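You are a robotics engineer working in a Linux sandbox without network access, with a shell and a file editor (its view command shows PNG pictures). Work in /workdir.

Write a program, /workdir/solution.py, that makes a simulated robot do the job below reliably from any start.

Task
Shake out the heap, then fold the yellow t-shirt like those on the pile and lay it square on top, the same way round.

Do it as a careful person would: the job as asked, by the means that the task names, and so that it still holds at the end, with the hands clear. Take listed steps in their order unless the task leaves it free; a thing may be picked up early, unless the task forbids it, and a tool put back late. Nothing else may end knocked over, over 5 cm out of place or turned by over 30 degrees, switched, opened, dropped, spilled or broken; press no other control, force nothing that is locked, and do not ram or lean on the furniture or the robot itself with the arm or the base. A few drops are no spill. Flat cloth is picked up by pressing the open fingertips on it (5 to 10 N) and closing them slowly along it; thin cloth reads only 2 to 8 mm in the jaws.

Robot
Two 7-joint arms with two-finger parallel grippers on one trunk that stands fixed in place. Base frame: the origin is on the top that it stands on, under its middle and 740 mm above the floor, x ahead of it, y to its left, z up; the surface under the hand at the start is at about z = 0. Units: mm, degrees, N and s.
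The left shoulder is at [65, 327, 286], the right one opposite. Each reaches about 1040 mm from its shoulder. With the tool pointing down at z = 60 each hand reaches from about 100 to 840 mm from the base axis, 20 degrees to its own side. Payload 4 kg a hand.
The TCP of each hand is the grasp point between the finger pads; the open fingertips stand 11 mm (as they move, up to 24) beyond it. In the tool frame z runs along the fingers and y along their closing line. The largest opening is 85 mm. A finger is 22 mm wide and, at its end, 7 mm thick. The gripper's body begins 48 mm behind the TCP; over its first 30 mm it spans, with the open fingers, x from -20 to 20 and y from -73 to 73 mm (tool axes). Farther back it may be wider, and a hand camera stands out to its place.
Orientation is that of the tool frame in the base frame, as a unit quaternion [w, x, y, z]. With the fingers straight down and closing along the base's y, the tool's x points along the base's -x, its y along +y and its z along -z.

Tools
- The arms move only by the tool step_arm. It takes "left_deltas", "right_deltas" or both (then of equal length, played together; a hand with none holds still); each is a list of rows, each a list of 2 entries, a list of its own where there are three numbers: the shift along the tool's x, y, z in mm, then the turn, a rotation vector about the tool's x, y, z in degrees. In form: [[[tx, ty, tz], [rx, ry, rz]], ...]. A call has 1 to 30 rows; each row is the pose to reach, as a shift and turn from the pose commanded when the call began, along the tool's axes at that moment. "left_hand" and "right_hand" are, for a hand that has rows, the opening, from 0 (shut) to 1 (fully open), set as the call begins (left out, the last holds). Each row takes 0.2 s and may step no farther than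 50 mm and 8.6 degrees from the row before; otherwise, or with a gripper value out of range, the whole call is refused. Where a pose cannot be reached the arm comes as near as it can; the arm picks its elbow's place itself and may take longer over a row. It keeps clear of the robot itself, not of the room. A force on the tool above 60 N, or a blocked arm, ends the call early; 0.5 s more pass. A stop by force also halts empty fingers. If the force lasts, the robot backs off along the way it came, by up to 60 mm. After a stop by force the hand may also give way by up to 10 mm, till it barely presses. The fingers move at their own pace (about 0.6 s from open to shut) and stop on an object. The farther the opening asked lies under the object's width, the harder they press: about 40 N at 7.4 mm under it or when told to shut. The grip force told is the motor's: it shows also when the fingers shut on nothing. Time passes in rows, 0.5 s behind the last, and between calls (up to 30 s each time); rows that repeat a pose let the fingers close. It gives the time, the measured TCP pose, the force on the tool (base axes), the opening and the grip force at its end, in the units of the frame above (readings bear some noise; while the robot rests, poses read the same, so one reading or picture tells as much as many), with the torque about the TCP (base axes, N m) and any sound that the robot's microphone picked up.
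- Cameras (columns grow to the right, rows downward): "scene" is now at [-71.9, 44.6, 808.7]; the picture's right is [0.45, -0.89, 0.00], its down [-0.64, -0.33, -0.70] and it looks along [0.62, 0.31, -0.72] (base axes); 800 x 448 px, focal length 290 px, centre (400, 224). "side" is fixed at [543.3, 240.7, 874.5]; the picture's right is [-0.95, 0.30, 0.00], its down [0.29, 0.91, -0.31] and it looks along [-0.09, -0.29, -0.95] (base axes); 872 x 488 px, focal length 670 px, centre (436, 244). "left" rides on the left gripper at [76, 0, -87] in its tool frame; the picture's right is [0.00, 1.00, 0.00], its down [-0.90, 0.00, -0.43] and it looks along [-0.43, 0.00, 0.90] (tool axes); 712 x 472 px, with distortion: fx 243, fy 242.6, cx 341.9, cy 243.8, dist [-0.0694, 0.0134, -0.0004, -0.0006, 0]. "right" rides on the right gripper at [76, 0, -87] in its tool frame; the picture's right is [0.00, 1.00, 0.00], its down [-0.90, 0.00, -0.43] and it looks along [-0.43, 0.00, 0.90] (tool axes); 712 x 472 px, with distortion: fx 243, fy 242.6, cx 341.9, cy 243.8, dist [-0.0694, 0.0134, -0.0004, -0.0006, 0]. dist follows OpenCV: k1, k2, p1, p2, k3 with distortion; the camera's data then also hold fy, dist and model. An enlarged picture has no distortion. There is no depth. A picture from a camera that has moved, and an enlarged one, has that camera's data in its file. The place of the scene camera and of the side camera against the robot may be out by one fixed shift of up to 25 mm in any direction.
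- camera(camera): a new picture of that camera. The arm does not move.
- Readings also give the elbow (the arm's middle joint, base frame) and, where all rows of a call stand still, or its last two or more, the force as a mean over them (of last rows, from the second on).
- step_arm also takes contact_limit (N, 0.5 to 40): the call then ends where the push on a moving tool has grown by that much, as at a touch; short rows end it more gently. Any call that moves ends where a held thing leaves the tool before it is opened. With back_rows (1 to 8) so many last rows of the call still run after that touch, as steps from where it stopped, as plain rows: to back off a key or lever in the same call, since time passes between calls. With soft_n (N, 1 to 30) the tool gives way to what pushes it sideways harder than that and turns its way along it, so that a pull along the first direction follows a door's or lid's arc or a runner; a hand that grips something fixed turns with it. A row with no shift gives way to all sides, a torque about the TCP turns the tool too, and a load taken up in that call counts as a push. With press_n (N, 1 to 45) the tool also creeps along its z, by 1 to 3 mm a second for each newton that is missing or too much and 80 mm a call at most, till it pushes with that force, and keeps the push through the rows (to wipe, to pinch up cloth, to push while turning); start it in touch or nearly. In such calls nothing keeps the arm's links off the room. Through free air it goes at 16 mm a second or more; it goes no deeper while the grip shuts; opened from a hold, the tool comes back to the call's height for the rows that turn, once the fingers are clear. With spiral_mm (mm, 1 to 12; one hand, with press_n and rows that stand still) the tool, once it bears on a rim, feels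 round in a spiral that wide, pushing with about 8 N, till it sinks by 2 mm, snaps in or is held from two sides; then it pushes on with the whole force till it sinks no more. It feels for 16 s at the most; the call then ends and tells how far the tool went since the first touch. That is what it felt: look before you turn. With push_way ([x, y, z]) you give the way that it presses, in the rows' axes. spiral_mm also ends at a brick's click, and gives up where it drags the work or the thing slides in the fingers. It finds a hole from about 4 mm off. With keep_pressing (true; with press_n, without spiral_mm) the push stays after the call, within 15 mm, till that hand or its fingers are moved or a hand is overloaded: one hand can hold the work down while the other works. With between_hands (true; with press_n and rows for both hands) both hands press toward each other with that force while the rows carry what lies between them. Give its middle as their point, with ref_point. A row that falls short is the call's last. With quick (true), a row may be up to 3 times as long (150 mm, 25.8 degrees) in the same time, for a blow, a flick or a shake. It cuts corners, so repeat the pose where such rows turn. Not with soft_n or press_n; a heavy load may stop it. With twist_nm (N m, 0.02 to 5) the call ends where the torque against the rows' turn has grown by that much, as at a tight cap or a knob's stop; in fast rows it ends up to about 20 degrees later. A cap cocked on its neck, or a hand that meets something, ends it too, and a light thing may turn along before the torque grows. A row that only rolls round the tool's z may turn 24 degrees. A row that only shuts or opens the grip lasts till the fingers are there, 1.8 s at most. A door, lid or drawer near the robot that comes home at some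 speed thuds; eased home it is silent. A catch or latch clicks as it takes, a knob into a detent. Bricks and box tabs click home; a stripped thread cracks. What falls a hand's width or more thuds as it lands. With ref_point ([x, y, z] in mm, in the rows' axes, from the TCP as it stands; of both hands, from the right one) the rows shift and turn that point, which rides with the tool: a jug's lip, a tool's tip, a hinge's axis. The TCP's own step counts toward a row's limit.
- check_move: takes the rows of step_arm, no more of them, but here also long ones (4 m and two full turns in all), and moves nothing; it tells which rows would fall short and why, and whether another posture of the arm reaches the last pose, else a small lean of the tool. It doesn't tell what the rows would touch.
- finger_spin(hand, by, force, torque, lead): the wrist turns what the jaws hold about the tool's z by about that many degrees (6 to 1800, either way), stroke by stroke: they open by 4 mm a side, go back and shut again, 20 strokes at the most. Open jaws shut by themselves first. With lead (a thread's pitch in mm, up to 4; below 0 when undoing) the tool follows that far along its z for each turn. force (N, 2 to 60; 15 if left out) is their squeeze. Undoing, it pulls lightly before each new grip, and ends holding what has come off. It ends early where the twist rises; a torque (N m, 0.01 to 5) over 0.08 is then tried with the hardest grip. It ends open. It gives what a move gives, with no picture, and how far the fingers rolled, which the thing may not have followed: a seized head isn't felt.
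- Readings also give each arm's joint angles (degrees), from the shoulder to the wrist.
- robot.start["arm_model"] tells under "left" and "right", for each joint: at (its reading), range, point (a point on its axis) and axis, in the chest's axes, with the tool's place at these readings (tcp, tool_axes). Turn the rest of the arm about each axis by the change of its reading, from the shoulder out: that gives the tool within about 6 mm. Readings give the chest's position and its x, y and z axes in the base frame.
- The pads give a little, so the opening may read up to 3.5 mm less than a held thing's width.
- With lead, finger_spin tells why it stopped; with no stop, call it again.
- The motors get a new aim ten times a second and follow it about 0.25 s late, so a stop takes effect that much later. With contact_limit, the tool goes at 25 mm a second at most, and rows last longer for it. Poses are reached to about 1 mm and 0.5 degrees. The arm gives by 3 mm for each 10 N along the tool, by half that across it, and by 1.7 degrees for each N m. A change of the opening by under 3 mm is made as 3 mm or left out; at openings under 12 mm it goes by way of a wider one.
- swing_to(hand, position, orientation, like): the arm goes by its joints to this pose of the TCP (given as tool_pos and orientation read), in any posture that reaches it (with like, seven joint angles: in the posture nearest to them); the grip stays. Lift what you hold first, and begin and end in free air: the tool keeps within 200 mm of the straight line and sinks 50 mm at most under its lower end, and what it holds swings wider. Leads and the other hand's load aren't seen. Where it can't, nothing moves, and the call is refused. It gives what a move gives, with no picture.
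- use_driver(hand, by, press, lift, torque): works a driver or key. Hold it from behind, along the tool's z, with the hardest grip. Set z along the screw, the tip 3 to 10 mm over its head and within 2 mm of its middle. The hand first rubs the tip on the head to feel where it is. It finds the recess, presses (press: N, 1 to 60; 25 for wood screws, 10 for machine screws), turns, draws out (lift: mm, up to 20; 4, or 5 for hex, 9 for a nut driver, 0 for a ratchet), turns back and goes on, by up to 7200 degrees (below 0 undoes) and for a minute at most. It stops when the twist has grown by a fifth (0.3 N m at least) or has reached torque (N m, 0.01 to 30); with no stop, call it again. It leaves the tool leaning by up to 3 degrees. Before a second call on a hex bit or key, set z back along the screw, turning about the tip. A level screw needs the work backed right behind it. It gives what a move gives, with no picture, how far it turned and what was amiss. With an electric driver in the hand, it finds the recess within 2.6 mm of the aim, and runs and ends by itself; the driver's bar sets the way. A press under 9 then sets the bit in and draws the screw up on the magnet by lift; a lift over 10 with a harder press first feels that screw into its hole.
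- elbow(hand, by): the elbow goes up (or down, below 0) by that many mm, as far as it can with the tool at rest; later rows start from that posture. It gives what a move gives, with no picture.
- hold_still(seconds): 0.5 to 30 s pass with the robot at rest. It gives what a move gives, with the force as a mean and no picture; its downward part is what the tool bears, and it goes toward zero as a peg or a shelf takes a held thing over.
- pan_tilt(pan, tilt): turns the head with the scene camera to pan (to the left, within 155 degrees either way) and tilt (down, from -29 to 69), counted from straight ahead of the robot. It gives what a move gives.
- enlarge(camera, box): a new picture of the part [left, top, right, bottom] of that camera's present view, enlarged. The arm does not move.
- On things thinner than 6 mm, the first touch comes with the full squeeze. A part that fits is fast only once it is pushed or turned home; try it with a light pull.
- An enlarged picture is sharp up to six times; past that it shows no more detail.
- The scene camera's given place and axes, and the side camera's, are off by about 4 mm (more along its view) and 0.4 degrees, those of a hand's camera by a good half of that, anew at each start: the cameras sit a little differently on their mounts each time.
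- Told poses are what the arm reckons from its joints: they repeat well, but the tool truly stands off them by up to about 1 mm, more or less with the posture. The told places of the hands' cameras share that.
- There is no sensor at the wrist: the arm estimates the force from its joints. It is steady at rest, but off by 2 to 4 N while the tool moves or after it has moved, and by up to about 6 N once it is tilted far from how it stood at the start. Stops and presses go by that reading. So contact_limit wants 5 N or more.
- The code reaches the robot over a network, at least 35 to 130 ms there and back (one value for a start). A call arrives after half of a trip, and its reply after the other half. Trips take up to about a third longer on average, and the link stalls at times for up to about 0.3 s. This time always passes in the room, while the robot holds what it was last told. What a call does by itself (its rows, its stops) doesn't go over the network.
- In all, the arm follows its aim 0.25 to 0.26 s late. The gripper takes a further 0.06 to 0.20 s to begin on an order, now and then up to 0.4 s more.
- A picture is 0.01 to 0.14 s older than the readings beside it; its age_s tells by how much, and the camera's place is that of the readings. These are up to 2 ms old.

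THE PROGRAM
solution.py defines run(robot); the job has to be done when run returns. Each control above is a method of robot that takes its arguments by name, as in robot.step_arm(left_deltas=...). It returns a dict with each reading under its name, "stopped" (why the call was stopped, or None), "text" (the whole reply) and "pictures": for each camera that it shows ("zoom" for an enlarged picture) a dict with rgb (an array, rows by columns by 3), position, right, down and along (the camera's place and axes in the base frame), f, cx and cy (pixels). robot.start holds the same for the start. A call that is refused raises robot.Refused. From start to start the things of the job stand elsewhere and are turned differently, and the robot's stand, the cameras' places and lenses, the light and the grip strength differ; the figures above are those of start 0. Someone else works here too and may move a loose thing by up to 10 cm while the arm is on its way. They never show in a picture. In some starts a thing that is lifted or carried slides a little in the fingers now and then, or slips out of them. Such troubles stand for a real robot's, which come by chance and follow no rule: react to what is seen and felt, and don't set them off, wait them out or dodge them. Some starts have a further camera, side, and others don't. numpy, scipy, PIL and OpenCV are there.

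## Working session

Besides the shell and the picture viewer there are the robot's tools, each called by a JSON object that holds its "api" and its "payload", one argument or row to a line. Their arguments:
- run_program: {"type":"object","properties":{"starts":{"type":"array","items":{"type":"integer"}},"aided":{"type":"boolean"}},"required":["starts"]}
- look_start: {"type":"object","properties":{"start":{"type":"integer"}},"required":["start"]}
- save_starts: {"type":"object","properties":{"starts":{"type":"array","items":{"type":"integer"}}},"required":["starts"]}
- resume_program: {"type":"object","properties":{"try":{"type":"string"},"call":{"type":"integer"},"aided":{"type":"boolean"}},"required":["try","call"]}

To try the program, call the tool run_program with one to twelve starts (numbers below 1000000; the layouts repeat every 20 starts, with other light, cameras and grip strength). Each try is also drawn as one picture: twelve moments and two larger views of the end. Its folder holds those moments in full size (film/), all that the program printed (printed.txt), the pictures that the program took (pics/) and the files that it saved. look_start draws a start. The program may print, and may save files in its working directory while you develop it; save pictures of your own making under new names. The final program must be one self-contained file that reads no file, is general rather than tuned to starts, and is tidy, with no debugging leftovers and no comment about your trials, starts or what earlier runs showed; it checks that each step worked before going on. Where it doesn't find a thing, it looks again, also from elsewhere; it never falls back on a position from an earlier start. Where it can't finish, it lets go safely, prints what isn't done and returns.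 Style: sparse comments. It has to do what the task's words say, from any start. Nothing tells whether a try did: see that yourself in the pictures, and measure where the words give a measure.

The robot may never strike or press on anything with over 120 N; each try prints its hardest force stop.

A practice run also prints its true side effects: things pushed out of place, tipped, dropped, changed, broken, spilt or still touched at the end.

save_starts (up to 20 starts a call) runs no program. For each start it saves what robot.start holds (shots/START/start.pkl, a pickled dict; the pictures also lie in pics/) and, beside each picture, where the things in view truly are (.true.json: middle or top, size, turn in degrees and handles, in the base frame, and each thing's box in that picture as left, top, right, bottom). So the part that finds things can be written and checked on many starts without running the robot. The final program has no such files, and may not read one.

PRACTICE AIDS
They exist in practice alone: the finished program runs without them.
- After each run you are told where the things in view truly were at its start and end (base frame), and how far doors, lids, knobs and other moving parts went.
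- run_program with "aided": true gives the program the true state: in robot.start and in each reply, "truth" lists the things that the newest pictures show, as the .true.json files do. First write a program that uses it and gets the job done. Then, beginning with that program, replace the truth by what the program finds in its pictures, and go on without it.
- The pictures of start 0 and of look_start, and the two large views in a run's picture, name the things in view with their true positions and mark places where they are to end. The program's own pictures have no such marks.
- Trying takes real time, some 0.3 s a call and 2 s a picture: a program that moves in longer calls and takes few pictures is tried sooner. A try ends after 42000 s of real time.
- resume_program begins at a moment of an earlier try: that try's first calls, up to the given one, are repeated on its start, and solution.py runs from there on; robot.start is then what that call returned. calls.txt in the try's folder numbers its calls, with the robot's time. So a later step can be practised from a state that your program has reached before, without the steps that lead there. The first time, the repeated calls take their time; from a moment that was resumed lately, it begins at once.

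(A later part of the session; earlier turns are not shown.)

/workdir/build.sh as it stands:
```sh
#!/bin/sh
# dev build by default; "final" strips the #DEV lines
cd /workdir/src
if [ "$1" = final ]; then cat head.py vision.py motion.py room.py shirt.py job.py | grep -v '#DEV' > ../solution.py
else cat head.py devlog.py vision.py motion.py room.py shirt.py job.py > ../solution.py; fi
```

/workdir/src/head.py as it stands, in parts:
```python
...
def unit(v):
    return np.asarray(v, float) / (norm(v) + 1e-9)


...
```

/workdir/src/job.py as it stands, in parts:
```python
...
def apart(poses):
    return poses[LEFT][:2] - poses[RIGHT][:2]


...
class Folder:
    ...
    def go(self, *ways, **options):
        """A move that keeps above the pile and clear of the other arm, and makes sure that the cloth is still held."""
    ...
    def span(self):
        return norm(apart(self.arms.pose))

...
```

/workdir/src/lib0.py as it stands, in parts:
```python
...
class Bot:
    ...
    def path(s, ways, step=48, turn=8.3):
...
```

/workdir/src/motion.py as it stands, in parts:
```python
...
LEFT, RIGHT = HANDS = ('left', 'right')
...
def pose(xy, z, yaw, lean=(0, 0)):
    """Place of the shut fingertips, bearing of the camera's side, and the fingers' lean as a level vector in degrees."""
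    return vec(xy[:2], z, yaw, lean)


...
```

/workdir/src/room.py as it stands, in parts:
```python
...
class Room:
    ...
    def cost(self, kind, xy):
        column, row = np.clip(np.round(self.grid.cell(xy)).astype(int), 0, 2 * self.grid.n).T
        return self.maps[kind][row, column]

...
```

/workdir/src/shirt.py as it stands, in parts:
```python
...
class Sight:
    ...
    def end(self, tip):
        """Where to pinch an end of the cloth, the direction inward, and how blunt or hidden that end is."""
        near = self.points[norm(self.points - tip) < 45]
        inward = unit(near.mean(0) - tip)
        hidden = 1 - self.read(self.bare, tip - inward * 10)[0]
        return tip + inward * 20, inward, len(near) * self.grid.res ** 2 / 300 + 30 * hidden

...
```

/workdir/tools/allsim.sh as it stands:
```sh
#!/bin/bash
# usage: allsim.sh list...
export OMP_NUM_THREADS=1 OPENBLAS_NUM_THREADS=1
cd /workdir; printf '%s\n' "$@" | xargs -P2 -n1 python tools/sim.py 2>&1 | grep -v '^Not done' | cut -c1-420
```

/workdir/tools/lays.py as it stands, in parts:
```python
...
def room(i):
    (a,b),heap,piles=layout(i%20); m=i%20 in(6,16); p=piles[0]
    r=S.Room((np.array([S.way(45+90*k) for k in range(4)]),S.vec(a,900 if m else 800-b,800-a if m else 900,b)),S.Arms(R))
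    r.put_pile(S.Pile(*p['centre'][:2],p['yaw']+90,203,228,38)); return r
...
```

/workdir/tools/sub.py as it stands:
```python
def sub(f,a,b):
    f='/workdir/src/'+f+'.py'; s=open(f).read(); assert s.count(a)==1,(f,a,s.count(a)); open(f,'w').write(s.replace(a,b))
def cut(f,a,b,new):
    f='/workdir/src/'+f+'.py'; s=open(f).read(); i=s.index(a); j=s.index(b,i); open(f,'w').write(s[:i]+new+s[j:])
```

```bash
cd /workdir && ./build.sh && tools/allsim.sh 16 14 17 4; for i in 14 17 4; do grep -E "^pile|stack|halve" /tmp/m$i/log.txt | cut -c1-260 | tail -32 | grep -v camera; done
```

```text
14 DONE t 178 cpu 11 gap 38 sw 78 [] [(30, '\nright fast 19'), (155, '\nrow 10 close: arms 73 mast -10'), (155, '\nrow 0 close: arms 70 mast -11'), (157, '\nrow 0 close: arms 70 mast -36'), (159, '\nrow 0 close: arms 216 mast -4'), (162, '\nrow 0 close: arms 322 mast -11'), (177, '\nleft fast 21')]
16 DONE t 170 cpu 12 gap 48 sw 49 [] []
17 DONE t 175 cpu 11 gap 30 sw 152 [] [(30, '\nright fast 18'), (152, '\nleft fast 19\nrow 16 close: arms 74 mast -8'), (152, '\nrow 0 close: arms 71 mast -8'), (154, '\nrow 0 close: arms 71 mast -36\nleft fast 23'), (156, '\nrow 0 close: arms 215 mast -13'), (159, '\nrow 0 close: arms 322 mast -16'), (165, '\nrow 3 close: arms 328 mast
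4 DONE t 172 cpu 11 gap 33 sw 65 [] [(31, '\nright fast 23'), (158, '\nrow 2 close: arms 272 mast -4')]
pile [215. 146.] 141 [201. 229.] 36.0 table [464. 268. 864. 532.] 45.0
   halve 0.4 12.8 22.3
  #78 t=121.0 halve/spread 3 L[378. 112. 275.] F[0. 0. 0.] w4.0 q[ 55.  12.  25. 100.  -5.  68.  -8.] R[640.  14. 275.] F[0. 0. 0.] w4.0 q[ 28.  54. -12.  28.   9.  94. -53.]  
  #79 t=123.5 halve/spread 10 L[ 278. -162.   34.] F[0. 0. 0.] w4.0 q[ 76.  49.  16.  88. -16.  45. -34.] R[ 542. -258.   34.] F[0. 0. 0.] w4.0 q[  1.  45. -12.  96.  12.  41. -38.]  
pile now [215. 146.] 141.0 [201. 229.] 36.0
   halved [ 403. -228.] 70 length 243 skew 0 mark 55.0 [0.0, 0.0, 0.0, 0.0, -0.0]
   stack 9.6 side 1 gap 26 [ 372.  -10.    0. -110.   -2.   -5.] [ 312. -173.    0. -110.    2.    5.] | [231. 288. 253. -39.   6.  -5.] [366. 179. 253. -39.  -6.   5.] | [102. 129.  61. -39.  18.  10.] [238.  21.  61. -39.  -6.   5.]
  #90 t=134.6 stack/pinch 14 L[372.  -8. 224.] F[0. 0. 0.] w38.0 q[ 60.  24.  24.  94. -16.  63.  78.] R[ 311. -175.  224.] F[0. 0. 0.] w38.0 q[ -20.    4.  -50.  121.    0.   53. -140.]  
  #93 t=140.8 stack/pinch 6 L[372.  -8.  31.] F[0. 0. 0.] w38.0 q[ 46.  41.   2. 106. -12.  32.  76.] R[ 311. -175.   31.] F[0. 0. 0.] w38.0 q[  25.   31.   -4.  138.  -10.    7. -128.]  
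  #94 t=141.7 stack/pinch 2 L[372.  -8.  31.] F[0. 0. 0.] w38.0 q[ 46.  41.   2. 106. -12.  32.  76.] R[ 311. -175.   31.] F[0. 0. 0.] w38.0 q[  25.   31.   -4.  138.  -10.    7. -128.]  
  #95 t=142.8 stack/pinch 3 L[372.  -8.  31.] F[0. 0. 0.] w4.0 q[ 46.  41.   2. 106. -12.  32.  76.] R[ 311. -175.   31.] F[0. 0. 0.] w4.0 q[  25.   31.   -4.  138.  -10.    7. -128.]  
  #96 t=143.5 stack/pinch 1 L[372.  -8.  37.] F[0. 0. 0.] w4.0 q[ 46.  40.   2. 106. -11.  32.  76.] R[ 311. -175.   37.] F[0. 0. 0.] w4.0 q[  25.   30.   -4.  138.  -10.    9. -129.]  
  #97 t=148.6 advance/stack 23 L[100. 132. 461.] F[0. 0. 0.] w4.0 q[ 50. -20. -20.  93.  -3.  99. -30.] R[240.  18. 461.] F[0. 0. 0.] w4.0 q[  41.   12.  -21.   66.   -4.  101. -101.]  
  #98 t=151.9 advance/stack 14 L[228. 291. 277.] F[0. 0. 0.] w4.0 q[ 52. -28.  24. 130.  11.  68.   6.] R[369. 176. 276.] F[0. 0. 0.] w4.0 q[  47.   42.  -18.   52.    4.   85. -100.]  
  #99 t=155.2 advance/stack 13 L[ 94. 125.  84.] F[0. 0. 0.] w4.0 q[ 97.  24.  -9. 138.  31.  38. -94.] R[241.  19.  85.] F[0. 0. 0.] w4.0 q[  42.   32.  -19.  115.    4.   34. -101.]  NOTE ['row 10 close: arms 73 mast -10']
  #100 t=155.9 stack/release 1 L[ 94. 125.  84.] F[0. 0. 0.] w28.0 q[ 97.  24.  -9. 138.  32.  38. -94.] R[241.  19.  85.] F[0. 0. 0.] w28.0 q[  42.   32.  -19.  115.    4.   34. -101.]  NOTE ['row 0 close: arms 70 mast -11']
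  #101 t=157.2 stack/release 4 L[ 34. 135. 174.] F[0. 0. 0.] w28.0 q[101.  11. -18. 129.  17.  60. -90.] R[264. -37. 176.] F[0. 0. 0.] w28.0 q[ 29.  18. -24. 114.  -1.  49. -90.]  NOTE ['row 0 close: arms 70 mast -36']
  #102 t=159.5 stack/pat 9 R[ 431. -503.  354.] F[0. 0. 0.] w28.0 q[-24.  13.   2.  82.  -0.  84.   1.]  NOTE ['row 0 close: arms 216 mast -4']
  #103 t=162.8 stack/pat 14 L[230.  28. 145.] F[0. 0. 0.] w30.000000000000004 q[ 46.  20. -18. 118.   9.  43.  59.]  NOTE ['row 0 close: arms 322 mast -11']
  #105 t=164.1 stack/pat 4 L[230.  28.  79.] F[0. 0. 0.] w30.000000000000004 q[ 49.  28. -15. 123.  14.  31.  55.]  
  #106 t=165.0 stack/pat 2 L[230.  28. 145.] F[0. 0. 0.] w30.000000000000004 q[ 45.  20. -19. 118.   9.  43.  59.]  
  #107 t=168.5 stack/pat 15 L[333. 156. 145.] F[0. 0. 0.] w30.000000000000004 q[ 54.  17.  26. 123. -11.  42. -71.]  
  #109 t=169.8 stack/pat 4 L[333. 156.  79.] F[0. 0. 0.] w30.000000000000004 q[ 49.  26.  22. 128. -19.  29. -64.]  
  #110 t=170.7 stack/pat 2 L[333. 156. 145.] F[0. 0. 0.] w30.000000000000004 q[ 55.  17.  28. 123. -11.  42. -71.]  
  #111 t=171.4 stacked/view_pile 1 R[ 431. -503.  354.] F[0. 0. 0.] w28.0 q[-24.  13.   2.  82.  -0.  84.   1.]  
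  #112 t=173.7 stacked/view_pile 9 L[129. 113. 364.] F[0. 0. 0.] w85.0 q[ 81. -21.   5. 113.   3.  76.  -4.]  
  #114 t=175.2 stacked/view_pile 5 L[279. 233. 364.] F[0. 0. 0.] w85.0 q[ 64. -16.  28. 108.   8.  83. -14.]  
stack [0. 3.] 0.0 [200. 234.] 56.0 mark [ -0. -61.] out 1
pile [234. 157.] 143 [201. 229.] 36.0 table [464. 266. 516. 536.] 45.0
   halve 0.5 8.0 16.5
  #76 t=118.6 halve/spread 3 L[388. 112. 275.] F[0. 0. 0.] w4.0 q[ 40.  13.   8.  98.  -2.  68. -12.] R[649.  14. 275.] F[0. 0. 0.] w4.0 q[ 28.  54.  -9.  29.   7.  92. -52.]  
  #77 t=121.1 halve/spread 10 L[ 288. -162.   34.] F[0. 0. 0.] w4.0 q[ 67.  48.   3.  86.  -3.  45. -43.] R[ 552. -258.   34.] F[0. 0. 0.] w4.0 q[  2.  46. -10.  94.   9.  42. -36.]  
pile now [234. 157.] 143.1 [201. 229.] 36.0
   halved [ 413. -228.] 70 length 243 skew 0 mark 55.0 [0.0, 0.0, 0.0, 0.0, -0.0]
   stack 5.2 side 1 gap 25 [ 382.  -10.    0. -110.   -2.   -5.] [ 322. -173.    0. -110.    2.    5.] | [245. 300. 253. -37.   6.  -5.] [384. 196. 253. -37.  -6.   5.] | [122. 136.  61. -37.  19.  12.] [262.  33.  61. -37.  -6.   5.]
  #88 t=132.2 stack/pinch 14 L[382.  -8. 224.] F[0. 0. 0.] w38.0 q[45. 24.  3. 92. -7. 62. 70.] R[ 321. -175.  224.] F[0. 0. 0.] w38.0 q[ -12.    5.  -41.  120.    0.   53. -139.]  
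  #89 t=133.7 stack/pinch 5 L[382.  -8.  31.] F[0. 0. 0.] w38.0 q[ 44.  42.   1. 104. -10.  32.  75.] R[ 321. -176.   31.] F[0. 0. 0.] w38.0 q[  15.   32.  -16.  136.   32.   10. -169.]  
  #90 t=134.6 stack/pinch 2 L[382.  -8.  31.] F[0. 0. 0.] w38.0 q[ 44.  42.   1. 104. -10.  32.  75.] R[ 321. -176.   31.] F[0. 0. 0.] w38.0 q[  15.   32.  -16.  136.   32.   10. -169.]  
  #91 t=135.7 stack/pinch 3 L[382.  -8.  31.] F[0. 0. 0.] w4.0 q[ 44.  42.   1. 104. -10.  32.  75.] R[ 321. -176.   31.] F[0. 0. 0.] w4.0 q[  15.   32.  -16.  136.   32.   10. -169.]  
  #92 t=136.4 stack/pinch 1 L[382.  -8.  37.] F[0. 0. 0.] w4.0 q[ 44.  41.   1. 104. -10.  33.  75.] R[ 321. -175.   37.] F[0. 0. 0.] w4.0 q[  14.   31.  -18.  136.   31.   12. -169.]  
  #93 t=141.6 advance/stack 23 L[119. 138. 460.] F[0. 0. 0.] w4.0 q[ 45. -20. -18.  93.  -3.  99. -27.] R[263.  30. 460.] F[0. 0. 0.] w4.0 q[  17.   26.  -70.   61.   18.  105. -116.]  
  #94 t=144.0 stack/raise_elbow elbow R[263.  30. 461.] F[0. 0. 0.] w4.0 q[ 47.  15. -10.  62.  -6. 103. -96.]  
  #95 t=147.3 advance/stack 14 L[242. 302. 277.] F[0. 0. 0.] w4.0 q[ 47. -26.  26. 130.  10.  67.  11.] R[386. 193. 276.] F[0. 0. 0.] w4.0 q[ 51.  46.  -8.  44.  -2.  90. -94.]  
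  #96 t=152.0 advance/stack 19 L[114. 131.  84.] F[0. 0. 0.] w4.0 q[153.  56.  88. 140. -46.  52.   6.] R[265.  31.  85.] F[0. 0. 0.] w4.0 q[ 46.  33. -11. 111.  -3.  37. -90.]  NOTE ['left fast 19', 'row 16 close: arms 74 mast -8']
  #97 t=152.7 stack/release 1 L[114. 131.  84.] F[0. 0. 0.] w28.0 q[153.  56.  88. 140. -46.  52.   6.] R[265.  31.  85.] F[0. 0. 0.] w28.0 q[ 46.  33. -11. 111.  -3.  37. -90.]  NOTE ['row 0 close: arms 71 mast -8']
  #98 t=154.2 stack/release 4 L[ 53. 138. 174.] F[0. 0. 0.] w28.0 q[165.  73. 122. 131. -36.  88.  13.] R[290. -24. 176.] F[0. 0. 0.] w28.0 q[ 37.  20. -12. 109.  -5.  51. -82.]  NOTE ['row 0 close: arms 71 mast -36', 'left fast 23']
  #99 t=156.5 stack/pat 9 R[ 432. -503.  354.] F[0. 0. 0.] w28.0 q[-15.  13.  14.  83.  -3.  84.   3.]  NOTE ['row 0 close: arms 215 mast -13']
  #100 t=159.8 stack/pat 14 L[253.  40. 145.] F[0. 0. 0.] w30.000000000000004 q[106.  32.  71. 120. -38.  55. 113.]  NOTE ['row 0 close: arms 322 mast -16']
  #102 t=161.1 stack/pat 4 L[253.  40.  79.] F[0. 0. 0.] w30.000000000000004 q[ 98.  39.  61. 124. -49.  46. 122.]  
  #103 t=162.0 stack/pat 2 L[253.  40. 145.] F[0. 0. 0.] w30.000000000000004 q[106.  32.  70. 120. -38.  55. 112.]  
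  #104 t=165.5 stack/pat 15 L[351. 171. 145.] F[0. 0. 0.] w30.000000000000004 q[ 83.  60. 104. 123. -58.  85. -11.]  NOTE ['row 3 close: arms 328 mast -6']
  #106 t=166.8 stack/pat 4 L[351. 171.  79.] F[0. 0. 0.] w30.000000000000004 q[ 80.  67.  96. 128. -68.  80.  -7.]  
  #107 t=167.7 stack/pat 2 L[351. 171. 145.] F[0. 0. 0.] w30.000000000000004 q[ 83.  60. 104. 123. -58.  85. -11.]  
  #108 t=168.4 stacked/view_pile 1 R[ 432. -503.  354.] F[0. 0. 0.] w28.0 q[-15.  13.  14.  83.  -3.  84.   3.]  
  #109 t=170.7 stacked/view_pile 9 L[147. 121. 364.] F[0. 0. 0.] w85.0 q[159.  39. 151. 114. -29.  95.  60.]  NOTE ['row 2 close: arms 292 mast -29']
  #111 t=172.2 stacked/view_pile 5 L[283. 251. 364.] F[0. 0. 0.] w85.0 q[131.  26. 146. 110. -18.  87.  36.]  
stack [0. 2.] -0.2 [200. 234.] 56.0 mark [  0. -61.] out 1
pile [188. 134.] 108 [201. 229.] 36.0 table [470. 272. 892. 530.] 45.0
   halve 0.3 29.7 34.5
  #76 t=117.9 halve/spread 4 L[614. 190. 275.] F[0. 0. 0.] w4.0 q[16. 37.  5. 59. -4. 83. 53.] R[728. -66. 274.] F[0. 0. 0.] w4.0 q[22. 54.  3. 28. -4. 86. 95.]  
  #77 t=120.4 halve/spread 10 L[351.  68.  34.] F[0. 0. 0.] w4.0 q[ 44.  36.   3. 118.  -5.  25.  28.] R[ 469. -187.   34.] F[0. 0. 0.] w4.0 q[ 19.  40.   1. 109.  -3.  32. 100.]  
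pile now [188. 134.] 108.0 [201. 229.] 36.0
   halved [393. -66.] 25 length 241 skew 0 mark 55.0 [0.0, 0.0, 0.083, 0.0, -0.0]
   stack 37.8 side -1 gap 24 [ 612.  -80.    0. -155.   -5.   -2.] [ 454. -152.    0. -134.    3.    3.] | [ 49. 171. 253. -72.   2.  -8.] [103.   6. 253. -50.  -2.   8.] | [243. 234.  61. -72. -10.  -1.] [296.  69.  61. -50.  -2.   8.]
  #88 t=134.3 stack/pinch 15 L[612. -77. 224.] F[0. 0. 0.] w38.0 q[ 34.  57.  -0.  30.  -4.  90. 121.] R[ 453. -154.  224.] F[0. 0. 0.] w38.0 q[  50.   20.   37.  102.  -17.   59. -141.]  
  #90 t=137.6 stack/pinch 5 L[614. -79.  31.] F[0. 0. 0.] w38.0 q[ 34.  71.  -0.  34.  -4.  78. 122.] R[ 453. -154.   31.] F[0. 0. 0.] w38.0 q[  24.   38.    2.  114.   -8.   24. -149.]  
  #91 t=138.5 stack/pinch 2 L[614. -79.  31.] F[0. 0. 0.] w38.0 q[ 34.  71.  -0.  34.  -4.  78. 122.] R[ 453. -154.   31.] F[0. 0. 0.] w38.0 q[  24.   38.    2.  114.   -8.   24. -149.]  
  #92 t=139.6 stack/pinch 3 L[614. -79.  31.] F[0. 0. 0.] w4.0 q[ 34.  71.  -0.  34.  -4.  78. 122.] R[ 453. -154.   31.] F[0. 0. 0.] w4.0 q[  24.   38.    2.  114.   -8.   24. -149.]  
  #93 t=140.3 stack/pinch 1 L[614. -79.  37.] F[0. 0. 0.] w4.0 q[ 34.  71.  -0.  34.  -4.  78. 122.] R[ 453. -154.   37.] F[0. 0. 0.] w4.0 q[  24.   37.    2.  114.   -8.   25. -149.]  
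  #94 t=144.4 advance/stack 18 L[243. 238. 461.] F[0. 0. 0.] w4.0 q[ 20. -18.   2.  93.  -6. 100.  52.] R[299.  66. 461.] F[0. 0. 0.] w4.0 q[  48.   19.  -10.   56.   -3.  100. -109.]  
  #95 t=147.7 advance/stack 14 L[ 48. 174. 277.] F[0. 0. 0.] w4.0 q[ 20. -40. -29. 130. -22.  80.  31.] R[104.   2. 277.] F[0. 0. 0.] w4.0 q[  59.    2.  -20.  112.   -4.   60. -128.]  
  #96 t=150.4 advance/stack 11 L[247. 235.  85.] F[0. 0. 0.] w4.0 q[ -9.  25. -38. 138.  18.  32.  29.] R[297.  65.  85.] F[0. 0. 0.] w4.0 q[  46.   35.  -12.  107.    1.   34. -107.]  
  #97 t=151.1 stack/release 1 L[247. 235.  85.] F[0. 0. 0.] w28.0 q[ -9.  25. -38. 138.  18.  32.  29.] R[297.  65.  85.] F[0. 0. 0.] w28.0 q[  46.   35.  -12.  107.    1.   34. -107.]  
  #98 t=152.4 stack/release 4 L[259. 294. 176.] F[0. 0. 0.] w28.0 q[-37.   9. -48. 129.   5.  55.  57.] R[341.  24. 176.] F[0. 0. 0.] w28.0 q[ 36.  26. -15. 101.  -1.  50. -99.]  
  #99 t=154.9 stack/pat 10 R[ 432. -503.  354.] F[0. 0. 0.] w28.0 q[-22.  13.   4.  82.  -1.  84.   1.]  
  #100 t=156.9 stack/pat 7 L[136.  28. 145.] F[0. 0. 0.] w30.000000000000004 q[ 30.  27. -61. 123.  32.  48.  51.]  
  #102 t=158.4 stack/pat 5 L[136.  28.  79.] F[0. 0. 0.] w30.000000000000004 q[ 40.  34. -49. 128.  45.  37.  40.]  NOTE ['row 2 close: arms 272 mast -4']
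  #103 t=159.3 stack/pat 2 L[136.  28. 145.] F[0. 0. 0.] w30.000000000000004 q[ 30.  27. -61. 123.  32.  48.  51.]  
  #104 t=162.8 stack/pat 15 L[293.  79. 145.] F[0. 0. 0.] w30.000000000000004 q[ 38.  18. -11. 119.   5.  43. -71.]  
  #106 t=164.3 stack/pat 5 L[292.  79.  79.] F[0. 0. 0.] w30.000000000000004 q[ 40.  27.  -9. 124.   8.  30. -74.]  
  #107 t=165.2 stack/pat 2 L[292.  79. 145.] F[0. 0. 0.] w30.000000000000004 q[ 38.  19. -12. 119.   6.  43. -71.]  
  #108 t=165.9 stacked/view_pile 1 R[ 432. -503.  354.] F[0. 0. 0.] w28.0 q[-22.  13.   4.  82.  -1.  84.   1.]  
  #109 t=167.8 stacked/view_pile 7 L[ 84.  93. 364.] F[0. 0. 0.] w85.0 q[ 45. -13. -28. 106.  -7.  84.  12.]  
  #111 t=169.3 stacked/view_pile 5 L[246. 200. 364.] F[0. 0. 0.] w85.0 q[ 27. -21.  -4. 113.  -2.  76.   4.]  
stack [-0.  2.] -0.0 [199. 234.] 56.0 mark [ -0. -61.] out 1
```

```bash
cd /workdir && python - <<'E'
import sys; sys.path.insert(0,'tools')
from sub import sub
sub('job',"""        away = unit(apart(arms.pose)) * np.clip((280 - self.span()) / 2, 0, 60)
        self.go(slid, {h: p + pose(away if h == LEFT else -away, 90, 0) for h, p in slid.items()})
""","""        away = unit(apart(arms.pose)) * np.clip(280 - self.span(), 0, 120)
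        ends = [{h: p + pose(away * (share - (h == RIGHT)), 90, 0) for h, p in slid.items()} for share in (.5, 0, 1)]
        self.go(slid, min(ends, key=lambda end: sum(self.room.cost(('high', h), p[:2]) for h, p in end.items()) // 3))
""")
E
./build.sh && tools/allsim.sh 14 17 4 5 0 2 19 8 10 11
```

```text
14 DONE t 178 cpu 12 gap 38 sw 73 [] [(30, '\nright fast 19'), (155, '\nrow 10 close: arms 73 mast -10'), (155, '\nrow 0 close: arms 70 mast -11'), (157, '\nrow 0 close: arms 70 mast -36'), (159, '\nrow 0 close: arms 213 mast -38'), (162, '\nrow 0 close: arms 291 mast -31')]
17 DONE t 174 cpu 12 gap 30 sw 154 [] [(30, '\nright fast 18'), (152, '\nleft fast 19\nrow 16 close: arms 74 mast -8'), (152, '\nrow 0 close: arms 71 mast -8'), (154, '\nrow 0 close: arms 71 mast -36'), (156, '\nrow 0 close: arms 212 mast -35'), (159, '\nrow 0 close: arms 295 mast -22')]
4 DONE t 172 cpu 11 gap 33 sw 65 [] [(31, '\nright fast 23'), (158, '\nrow 2 close: arms 272 mast -4')]
5 DONE t 263 cpu 16 gap 28 sw 93 [] [(31, '\nright fast 25'), (239, '\nrow 14 close: arms 67 mast -15'), (241, '\nrow 0 close: arms 77 mast -5'), (244, '\nrow 0 close: arms 212 mast -9'), (247, '\nrow 0 close: arms 307 mast -20')]
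0 DONE t 231 cpu 14 gap 51 sw 123 [] []
2 DONE t 164 cpu 12 gap 51 sw 109 [] [(160, '\nleft fast 19'), (161, '\nleft fast 24')]
19 DONE t 165 cpu 11 gap 68 sw 70 [] []
8 DONE t 207 cpu 13 gap 22 sw 154 [] [(30, '\nright fast 19')]
10 DONE t 176 cpu 11 gap 51 sw 74 [] [(31, '\nright fast 31')]
11 DONE t 175 cpu 11 gap 60 sw 47 [] [(25, '\nright fast 21')]
```

{"api": "run_program", "payload": {
  "starts": [220,222,224,225,226,230,231,233,234,236,238,239],
  "aided": true
}}

```text
start 220: the program ran to its end; ended at 395 s after 265 calls; force stops 0; side effects: none; picture: runs/017_start220/film.png
truly, at the start (base frame, mm): yellow t-shirt middle [623.0, 85.0, 35.0], its own corners (two of the hem, then the upper outer ends) [[676.0, 146.0, 2.0], [643.0, 75.0, 1.0], [535.0, 133.0, 1.0], [717.0, 88.0, 3.0]], the middle of its top edge [525.0, 44.0, 2.0], 18% lying open; folded yellow t-shirt middle [329.0, 371.0, 31.0], turned 59.0 degrees; folded yellow t-shirt middle [322.0, 368.0, 10.0], turned 57.0 degrees
truly, at the end (base frame, mm): yellow t-shirt middle [575.0, 10.0, -4.0], its own corners (two of the hem, then the upper outer ends) [[556.0, 185.0, 5.0], [782.0, 156.0, -1.0], [652.0, -104.0, -145.0], [295.0, 34.0, 5.0]], the middle of its top edge [481.0, -172.0, 2.0], 67% lying open; folded yellow t-shirt middle [329.0, 371.0, 31.0], turned 59.0 degrees; folded yellow t-shirt middle [322.0, 368.0, 10.0], turned 57.0 degrees
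Not done: the shirt is not folded and stacked

start 222: the program ran to its end; ended at 310 s after 183 calls; force stops 0; side effects: none; picture: runs/017_start222/film.png
truly, at the start (base frame, mm): yellow t-shirt middle [638.0, 301.0, 35.0], its own corners (two of the hem, then the upper outer ends) [[707.0, 343.0, 2.0], [654.0, 284.0, 1.0], [568.0, 373.0, 1.0], [729.0, 275.0, 3.0]], the middle of its top edge [532.0, 291.0, 2.0], 17% lying open; folded yellow t-shirt middle [350.0, 575.0, 31.0], turned 35.0 degrees; folded yellow t-shirt middle [354.0, 580.0, 10.0], turned 33.0 degrees
truly, at the end (base frame, mm): yellow t-shirt middle [362.0, 571.0, 54.0], its own corners (two of the hem, then the upper outer ends) [[267.0, 633.0, 49.0], [331.0, 664.0, 43.0], [348.0, 558.0, 42.0], [366.0, 601.0, 47.0]], the middle of its top edge [298.0, 674.0, 51.0], 28% lying open; folded yellow t-shirt middle [350.0, 575.0, 31.0], turned 35.0 degrees; folded yellow t-shirt middle [354.0, 580.0, 10.0], turned 33.0 degrees

start 224: the program ran to its end; ended at 406 s after 276 calls; force stops 0; side effects: none; picture: runs/017_start224/film.png
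truly, at the start (base frame, mm): yellow t-shirt middle [469.0, -51.0, 35.0], its own corners (two of the hem, then the upper outer ends) [[503.0, 22.0, 2.0], [491.0, -56.0, 1.0], [371.0, -30.0, 1.0], [559.0, -22.0, 3.0]], the middle of its top edge [386.0, -118.0, 2.0], 18% lying open; folded yellow t-shirt middle [188.0, 134.0, 31.0], turned 18.0 degrees; folded yellow t-shirt middle [183.0, 131.0, 10.0], turned 16.0 degrees
truly, at the end (base frame, mm): yellow t-shirt middle [404.0, -205.0, -12.0], its own corners (two of the hem, then the upper outer ends) [[392.0, -37.0, 3.0], [175.0, -48.0, 2.0], [364.0, -368.0, 13.0], [608.0, -153.0, -133.0]], the middle of its top edge [417.0, -344.0, -104.0], 52% lying open
Not done: the shirt is not folded and stacked

start 225: the program ran to its end; ended at 270 s after 153 calls; force stops 0; side effects: gift tee on the floor; picture: runs/017_start225/film.png
truly, at the start (base frame, mm): yellow t-shirt middle [412.0, -22.0, 35.0], its own corners (two of the hem, then the upper outer ends) [[466.0, 37.0, 2.0], [432.0, -33.0, 1.0], [325.0, 28.0, 1.0], [506.0, -22.0, 3.0]], the middle of its top edge [312.0, -60.0, 2.0], 17% lying open; folded yellow t-shirt middle [219.0, 154.0, 31.0], turned 39.0 degrees; folded yellow t-shirt middle [222.0, 157.0, 10.0], turned 38.0 degrees
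truly, at the end (base frame, mm): yellow t-shirt middle [543.0, -239.0, -722.0], its own corners (two of the hem, then the upper outer ends) [[723.0, -141.0, -738.0], [585.0, -299.0, -739.0], [407.0, -405.0, -739.0], [674.0, -86.0, -735.0]], the middle of its top edge [481.0, -253.0, -738.0], 30% lying open
Not done: the shirt is not on the table

start 226: the program ran to its end; ended at 231 s after 138 calls; force stops 0; side effects: none; picture: runs/017_start226/film.png
truly, at the start (base frame, mm): yellow t-shirt middle [393.0, -457.0, 35.0], its own corners (two of the hem, then the upper outer ends) [[448.0, -517.0, 2.0], [380.0, -477.0, 1.0], [450.0, -375.0, 1.0], [386.0, -552.0, 3.0]], the middle of its top edge [364.0, -355.0, 2.0], 17% lying open; folded yellow t-shirt middle [583.0, -187.0, 31.0], turned -35.0 degrees; folded yellow t-shirt middle [580.0, -180.0, 10.0], turned -36.0 degrees
truly, at the end (base frame, mm): yellow t-shirt middle [596.0, -189.0, 52.0], its own corners (two of the hem, then the upper outer ends) [[647.0, -98.0, 43.0], [708.0, -123.0, 37.0], [601.0, -187.0, 42.0], [634.0, -183.0, 55.0]], the middle of its top edge [657.0, -80.0, 48.0], 30% lying open

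start 230: the program ran to its end; ended at 404 s after 284 calls; force stops 0; side effects: none; picture: runs/017_start230/film.png
truly, at the start (base frame, mm): yellow t-shirt middle [660.0, 170.0, 35.0], its own corners (two of the hem, then the upper outer ends) [[718.0, 226.0, 2.0], [679.0, 158.0, 1.0], [576.0, 225.0, 1.0], [754.0, 165.0, 3.0]], the middle of its top edge [558.0, 138.0, 2.0], 17% lying open; folded yellow t-shirt middle [364.0, 379.0, 31.0], turned 21.0 degrees; folded yellow t-shirt middle [361.0, 377.0, 10.0], turned 20.0 degrees
truly, at the end (base frame, mm): yellow t-shirt middle [319.0, 10.0, 10.0], its own corners (two of the hem, then the upper outer ends) [[496.0, 44.0, 5.0], [551.0, 187.0, 10.0], [205.0, 169.0, 1.0], [254.0, -123.0, 35.0]], the middle of its top edge [264.0, -13.0, 9.0], 56% lying open; folded yellow t-shirt middle [364.0, 380.0, 31.0], turned 21.0 degrees; folded yellow t-shirt middle [361.0, 378.0, 10.0], turned 20.0 degrees
Not done: the shirt is not folded and stacked

start 231: the program ran to its end; ended at 218 s after 131 calls; force stops 0; side effects: none; picture: runs/017_start231/film.png
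truly, at the start (base frame, mm): yellow t-shirt middle [532.0, 274.0, 35.0], its own corners (two of the hem, then the upper outer ends) [[599.0, 320.0, 2.0], [550.0, 258.0, 1.0], [459.0, 342.0, 1.0], [625.0, 253.0, 3.0]], the middle of its top edge [427.0, 259.0, 2.0], 17% lying open; folded yellow t-shirt middle [283.0, 461.0, 31.0], turned 24.0 degrees; folded yellow t-shirt middle [281.0, 460.0, 10.0], turned 22.0 degrees
truly, at the end (base frame, mm): yellow t-shirt middle [296.0, 458.0, 53.0], its own corners (two of the hem, then the upper outer ends) [[209.0, 551.0, 43.0], [277.0, 561.0, 43.0], [282.0, 452.0, 42.0], [306.0, 491.0, 55.0]], the middle of its top edge [249.0, 574.0, 55.0], 29% lying open; folded yellow t-shirt middle [283.0, 461.0, 31.0], turned 24.0 degrees; folded yellow t-shirt middle [281.0, 460.0, 10.0], turned 22.0 degrees

start 233: the program ran to its end; ended at 381 s after 236 calls; force stops 0; side effects: none; picture: runs/017_start233/film.png
truly, at the start (base frame, mm): yellow t-shirt middle [557.0, 192.0, 35.0], its own corners (two of the hem, then the upper outer ends) [[615.0, 248.0, 2.0], [577.0, 180.0, 1.0], [473.0, 246.0, 1.0], [652.0, 187.0, 3.0]], the middle of its top edge [456.0, 159.0, 2.0], 17% lying open; folded yellow t-shirt middle [296.0, 412.0, 31.0], turned 15.0 degrees; folded yellow t-shirt middle [292.0, 410.0, 10.0], turned 14.0 degrees
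truly, at the end (base frame, mm): yellow t-shirt middle [311.0, 400.0, 54.0], its own corners (two of the hem, then the upper outer ends) [[270.0, 497.0, 43.0], [295.0, 494.0, 43.0], [278.0, 408.0, 43.0], [309.0, 404.0, 65.0]], the middle of its top edge [262.0, 516.0, 46.0], 30% lying open; folded yellow t-shirt middle [296.0, 412.0, 31.0], turned 15.0 degrees; folded yellow t-shirt middle [292.0, 410.0, 10.0], turned 14.0 degrees

start 234: the program ran to its end; ended at 387 s after 280 calls; force stops 0; side effects: none; picture: runs/017_start234/film.png
truly, at the start (base frame, mm): yellow t-shirt middle [468.0, -64.0, 35.0], its own corners (two of the hem, then the upper outer ends) [[533.0, -17.0, 2.0], [486.0, -79.0, 1.0], [393.0, 2.0, 1.0], [561.0, -83.0, 3.0]], the middle of its top edge [363.0, -82.0, 2.0], 17% lying open; folded yellow t-shirt middle [215.0, 146.0, 31.0], turned 51.0 degrees; folded yellow t-shirt middle [208.0, 144.0, 10.0], turned 50.0 degrees
truly, at the end (base frame, mm): yellow t-shirt middle [399.0, -134.0, 11.0], its own corners (two of the hem, then the upper outer ends) [[606.0, -74.0, 6.0], [458.0, 145.0, 10.0], [179.0, -54.0, 13.0], [453.0, -243.0, 34.0]], the middle of its top edge [359.0, -192.0, 12.0], 59% lying open
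Not done: the shirt is not folded and stacked

start 236: the program ran to its end; ended at 333 s after 190 calls; force stops 0; side effects: none; picture: runs/017_start236/film.png
truly, at the start (base frame, mm): yellow t-shirt middle [228.0, -511.0, 35.0], its own corners (two of the hem, then the upper outer ends) [[296.0, -556.0, 2.0], [221.0, -533.0, 1.0], [264.0, -418.0, 1.0], [244.0, -605.0, 3.0]], the middle of its top edge [175.0, -419.0, 2.0], 17% lying open; folded yellow t-shirt middle [447.0, -184.0, 31.0], turned -42.0 degrees; folded yellow t-shirt middle [447.0, -180.0, 10.0], turned -43.0 degrees
truly, at the end (base frame, mm): yellow t-shirt middle [452.0, -209.0, 53.0], its own corners (two of the hem, then the upper outer ends) [[489.0, -76.0, 43.0], [516.0, -144.0, 43.0], [433.0, -178.0, 42.0], [484.0, -197.0, 56.0]], the middle of its top edge [541.0, -122.0, 43.0], 29% lying open; folded yellow t-shirt middle [447.0, -196.0, 31.0], turned -42.0 degrees

start 238: the program ran to its end; ended at 438 s after 249 calls; force stops 0; side effects: none; picture: runs/017_start238/film.png
truly, at the start (base frame, mm): yellow t-shirt middle [490.0, 256.0, 35.0], its own corners (two of the hem, then the upper outer ends) [[538.0, 320.0, 2.0], [512.0, 247.0, 1.0], [399.0, 297.0, 1.0], [584.0, 266.0, 3.0]], the middle of its top edge [395.0, 208.0, 2.0], 17% lying open; folded yellow t-shirt middle [347.0, 447.0, 31.0], turned 49.0 degrees; folded yellow t-shirt middle [341.0, 447.0, 10.0], turned 47.0 degrees
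truly, at the end (base frame, mm): yellow t-shirt middle [365.0, 18.0, 6.0], its own corners (two of the hem, then the upper outer ends) [[320.0, 294.0, 4.0], [527.0, 176.0, 2.0], [437.0, -116.0, -79.0], [405.0, -8.0, 1.0]], the middle of its top edge [244.0, -194.0, 6.0], 55% lying open; folded yellow t-shirt middle [347.0, 447.0, 31.0], turned 49.0 degrees; folded yellow t-shirt middle [341.0, 447.0, 10.0], turned 47.0 degrees
Not done: the shirt is not folded and stacked

start 239: the program ran to its end; ended at 359 s after 229 calls; force stops 0; side effects: none; picture: runs/017_start239/film.png
truly, at the start (base frame, mm): yellow t-shirt middle [554.0, 319.0, 35.0], its own corners (two of the hem, then the upper outer ends) [[594.0, 389.0, 2.0], [576.0, 313.0, 1.0], [458.0, 348.0, 1.0], [646.0, 341.0, 3.0]], the middle of its top edge [466.0, 259.0, 2.0], 17% lying open; folded yellow t-shirt middle [286.0, 562.0, 31.0], turned 33.0 degrees; folded yellow t-shirt middle [290.0, 566.0, 10.0], turned 31.0 degrees
truly, at the end (base frame, mm): yellow t-shirt middle [297.0, 558.0, 53.0], its own corners (two of the hem, then the upper outer ends) [[209.0, 645.0, 43.0], [267.0, 642.0, 43.0], [240.0, 546.0, 42.0], [294.0, 568.0, 51.0]], the middle of its top edge [237.0, 668.0, 45.0], 28% lying open; folded yellow t-shirt middle [286.0, 562.0, 31.0], turned 33.0 degrees; folded yellow t-shirt middle [289.0, 566.0, 10.0], turned 31.0 degrees
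```

```bash
cd /workdir; mkdir -p old/src_017 && cp src/{head,devlog,vision,motion,room,shirt,job}.py old/src_017/; for s in 220 222 224 225 226 230; do echo "=== $s"; grep -v '^  #' runs/017_start$s/log.txt | grep -v "sight\|TRUE PILE" | cut -c1-200; done
```

```text
=== 220
pile [331. 370.] 149 [204. 226.] 34.0 table [658. 268. 656. 530.] 45.0
felt [333. 369.  41.] [ 1. -0. -0.]
plan tail right right 0.0 [ 230. -230.] 45
plan tail right left 0.1 [320. 220.] -90
plan ends right 0.4 [320. -60.] 5 1.0
LOST the cloth slipped out
plan tail right left 0.1 [630. 120.] -155
plan ends right 1.1 [330. -60.] 0 1.0
span 499
   ink 3
   neck 17.4
shirt fit 0.92 [105.  19.] [-117.  430.] up True [200. 387.] [-155.   21.] [245. 361.] [135. 421.] [155.  21.]e [-117.  430.]right
   ink 3
   pairs 14.3[155.  21.][200. 387.]1 17.9[155.  21.][245. 361.]1
span 421
   ink 0
shirt fit 0.76 [155.  21.] [200. 387.] up False
   ink 0
   pairs
LOST the cloth could not be pinched
LOST the cloth could not be pinched
LOST the cloth could not be pinched
LOST the cloth could not be pinched
LOST the cloth could not be pinched
LOST the cloth could not be pinched
=== 222
pile [354. 569.] 124 [197. 222.] 40 table [812. 422. 484. 380.] 45.0
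felt [355. 569.  40.] [ 1. -1.  2.]
plan tail left right 0.0 [640. 310.] -155
plan tail right left 0.3 [580. 190.] -145
plan ends right 0.7 [280. 130.] -5 1.0
span 482
   ink 0
   neck 0.0
shirt fit 0.79 [159.  85.] [-141.  421.] up True
   ink 0
   pairs
plan tail right right 0.3 [ 140. -150.] 45
plan tail right left 0.4 [560. 220.] -140
plan ends right 0.9 [280. 130.] -5 1.0
span 530
   ink 19
   neck 11.1
shirt fit 0.88 [153.  19.] [-213.  382.] up False [200. 387.] [245. 361.] [135. 421.] [155.  21.]e [-213.  382.]right
   ink 19
   pairs 6.3[200. 387.][-213.  382.]1 6.9[245. 361.][-213.  382.]1
span 463
   ink 565
shirt fit 0.91 [200. 387.] [-213.  382.] up True [155.  21.] [155.  75.] [-155.   75.] [245. 361.]e [-245.  361.]e
   ink 565
   waist [0.0, 0.0, 0.74, 1.0, 0.0, 0.0, 0.94] [  9. 238.]
   halve 0.0 5.9 11.5
span 280
pile now [352. 576.] 122.1 [205. 228.] 26.0
   ink 2842
   neck 18.5
   halved [633. 179.] 149 length 238 skew 3.0 mark 57.0 [0.0, 0.0, 0.0, 0.002, 0.019]
   stack 10.0 side 1 gap 29 [413. 191.   0. -31.   4.  -3.] [562. 100.   0. -31.  -4.   3.] | [412. 708. 252. -58.   4.  -7.] [490. 552. 252. -58.  22.  59.] | [240. 600.  60. -58.   4.  -7.] [332. 45
stack [ 5. -1.] 1.0 [215. 222.] 66.0 mark [-12. -45.] out 8
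=== 224
pile [188. 131.] 105 [200. 226.] 30.0 table [458. 268. 704. 530.] 45.0
felt [189. 130.  41.] [ 1. -0.  0.]
plan tail right right 0.1 [ 220. -400.] 60
plan tail right left 0.6 [500. 160.] -115
plan ends right 5.3 [ 330. -110.] 0 1.0
span 530
   ink 55
   neck 11.5
shirt fit 0.93 [159.  61.] [-165.  409.] up False [135. 421.] [155.  21.]e [-165.  409.]right
   ink 55
   pairs 27.6[135. 421.][-165.  409.]1
span 323
   ink 1020
shirt fit 0.92 [135. 421.] [-165.  409.] up True [155.  21.] [155.  75.]
   ink 1020
   waist [0.02, 0.0, 1.0, 0.0, 0.0, 0.0, 0.37] [ 11. 270.]
   halve 24.0 26.9 32.2
   pairs
plan tail left right 10.6 [ 430. -300.] 95
plan ends left 5.6 [320. -50.] -10 1.0
span 530
   ink 0
   neck 3.3
shirt fit 0.92 [159.  37.] [-213.  382.] up False [200. 387.] [245. 361.] [135. 421.] [159.  37.]left [-245.  361.]e
   ink 0
   pairs 16.6[159.  37.][200. 387.]1 19.7[200. 387.][-245.  361.]1 22.7[245. 361.][-245.  361.]1 25.0[159.  37.][245. 361.]1
span 387
   ink 314
shirt fit 0.89 [159.  37.] [200. 387.] up True
   ink 314
   waist [0.1, 0.08, 0.0, 0.12, 1.0, 0.28, 0.77] [-59. 216.]
   pairs
LOST the cloth could not be pinched
LOST the cloth could not be pinched
LOST the cloth could not be pinched
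LOST the cloth could not be pinched
LOST the cloth could not be pinched
=== 225
pile [223. 151.] 127 [199. 222.] 36.0 table [460. 268. 692. 530.] 45.0
felt [222. 151.  40.] [-2. -0.  2.]
plan tail right right 0.1 [ 190. -440.] 60
plan tail right left 0.6 [540. 140.] -120
plan ends right 12.2 [330. -50.] -10 1.0
span 530
   ink 14
   neck 10.4
shirt fit 0.91 [159.  37.] [-165.  409.] up False [135. 421.] [155.  21.]e [-165.  409.]right
   ink 14
   pairs 28.4[135. 421.][-165.  409.]1
span 309
   ink 2099
shirt fit 0.87 [135. 421.] [-165.  409.] up True [155.  21.] [155.  75.]
   ink 2099
   waist [0.06, 0.06, 1.0, 0.0, 0.0, 0.0, 0.43] [  9. 275.]
   pairs
plan tail left right 17.7 [ 450. -310.] 95
plan ends left 10.8 [330. -50.] -10 1.0
span 530
   ink 0
   neck 3.2
shirt fit 0.94 [159.  61.] [-237.  370.] up False [200. 387.] [135. 421.] [-135.  421.] [159.  61.]left [-245.  361.]e
   ink 0
   pairs 16.1[159.  61.][200. 387.]1 19.2[200. 387.][-245.  361.]1 22.6[200. 387.][-135.  421.]1
span 381
LOST the shirt is not where it was laid
=== 226
pile [ 584. -187.] 55 [200. 223.] 42.0 table [524. 600. 286. 764.] 45.0
felt [ 585. -186.   40.] [-0.  1.  0.]
plan tail right right 0.0 [ 230. -300.] 80
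plan tail right left 0.0 [260. 100.] -85
plan ends right 1.7 [250. 140.] -15 1.0
span 530
   ink 0
   neck 5.8
shirt fit 0.93 [159.  37.] [-231.  328.] up False [200. 387.] [-200.  387.] [135. 421.] [-135.  421.] [155.  21.]e [-231.  328.]right
   ink 0
   pairs 6.7[200. 387.][-200.  387.]1
span 400
   ink 1693
shirt fit 0.95 [200. 387.] [-200.  387.] up True [-155.   21.] [155.  75.] [-155.   75.] [245. 361.]e [-245.  361.]e
   ink 1693
   waist [0.0, 0.0, 1.0, 1.0, 0.0, 0.0, 0.37] [ -9. 261.]
   halve 0.5 2.7 5.5
span 280
pile now [ 587. -186.] 53.5 [214. 228.] 36.0
   ink 2420
   neck 19.1
   halved [534. -43.] 145 length 250 skew 9.0 mark 57.0 [0.0, 0.0, 0.0, 0.035, 0.043]
   stack 4.2 side 1 gap 29 [316. -16.   0. -35.   4.  -3.] [ 458. -116.    0.  -35.   -4.    3.] | [ 719. -192.  252. -126.   22.  -26.] [ 625. -338.  252. -126.    5.    6.] | [ 565.  -78.   60. -126
stack [ 9. 12.] 3.5 [231. 238.] 62.0 mark [-21. -49.] out 9
=== 230
pile [368. 376.] 112 [203. 229.] 22.0 table [760. 314. 500. 482.] 45.0
felt [369. 375.  41.] [ 1. -0.  1.]
plan tail right right 0.0 [ 230. -370.] 85
plan tail right left 0.1 [630. 120.] -155
plan ends right 1.9 [310. -50.] 5 1.0
span 530
   ink 0
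   neck 7.8
shirt fit 0.94 [159.  61.] [-165.  409.] up False [135. 421.] [155.  21.]e [-165.  409.]right
   ink 0
   pairs 14.7[135. 421.][-165.  409.]1
span 311
   ink 1380
shirt fit 0.65 [135. 421.] [-165.  409.] up True
   ink 1380
   pairs
LOST the cloth could not be pinched
LOST the cloth could not be pinched
LOST the cloth could not be pinched
LOST the cloth could not be pinched
LOST the cloth could not be pinched
LOST the cloth could not be pinched
LOST the cloth could not be pinched
```

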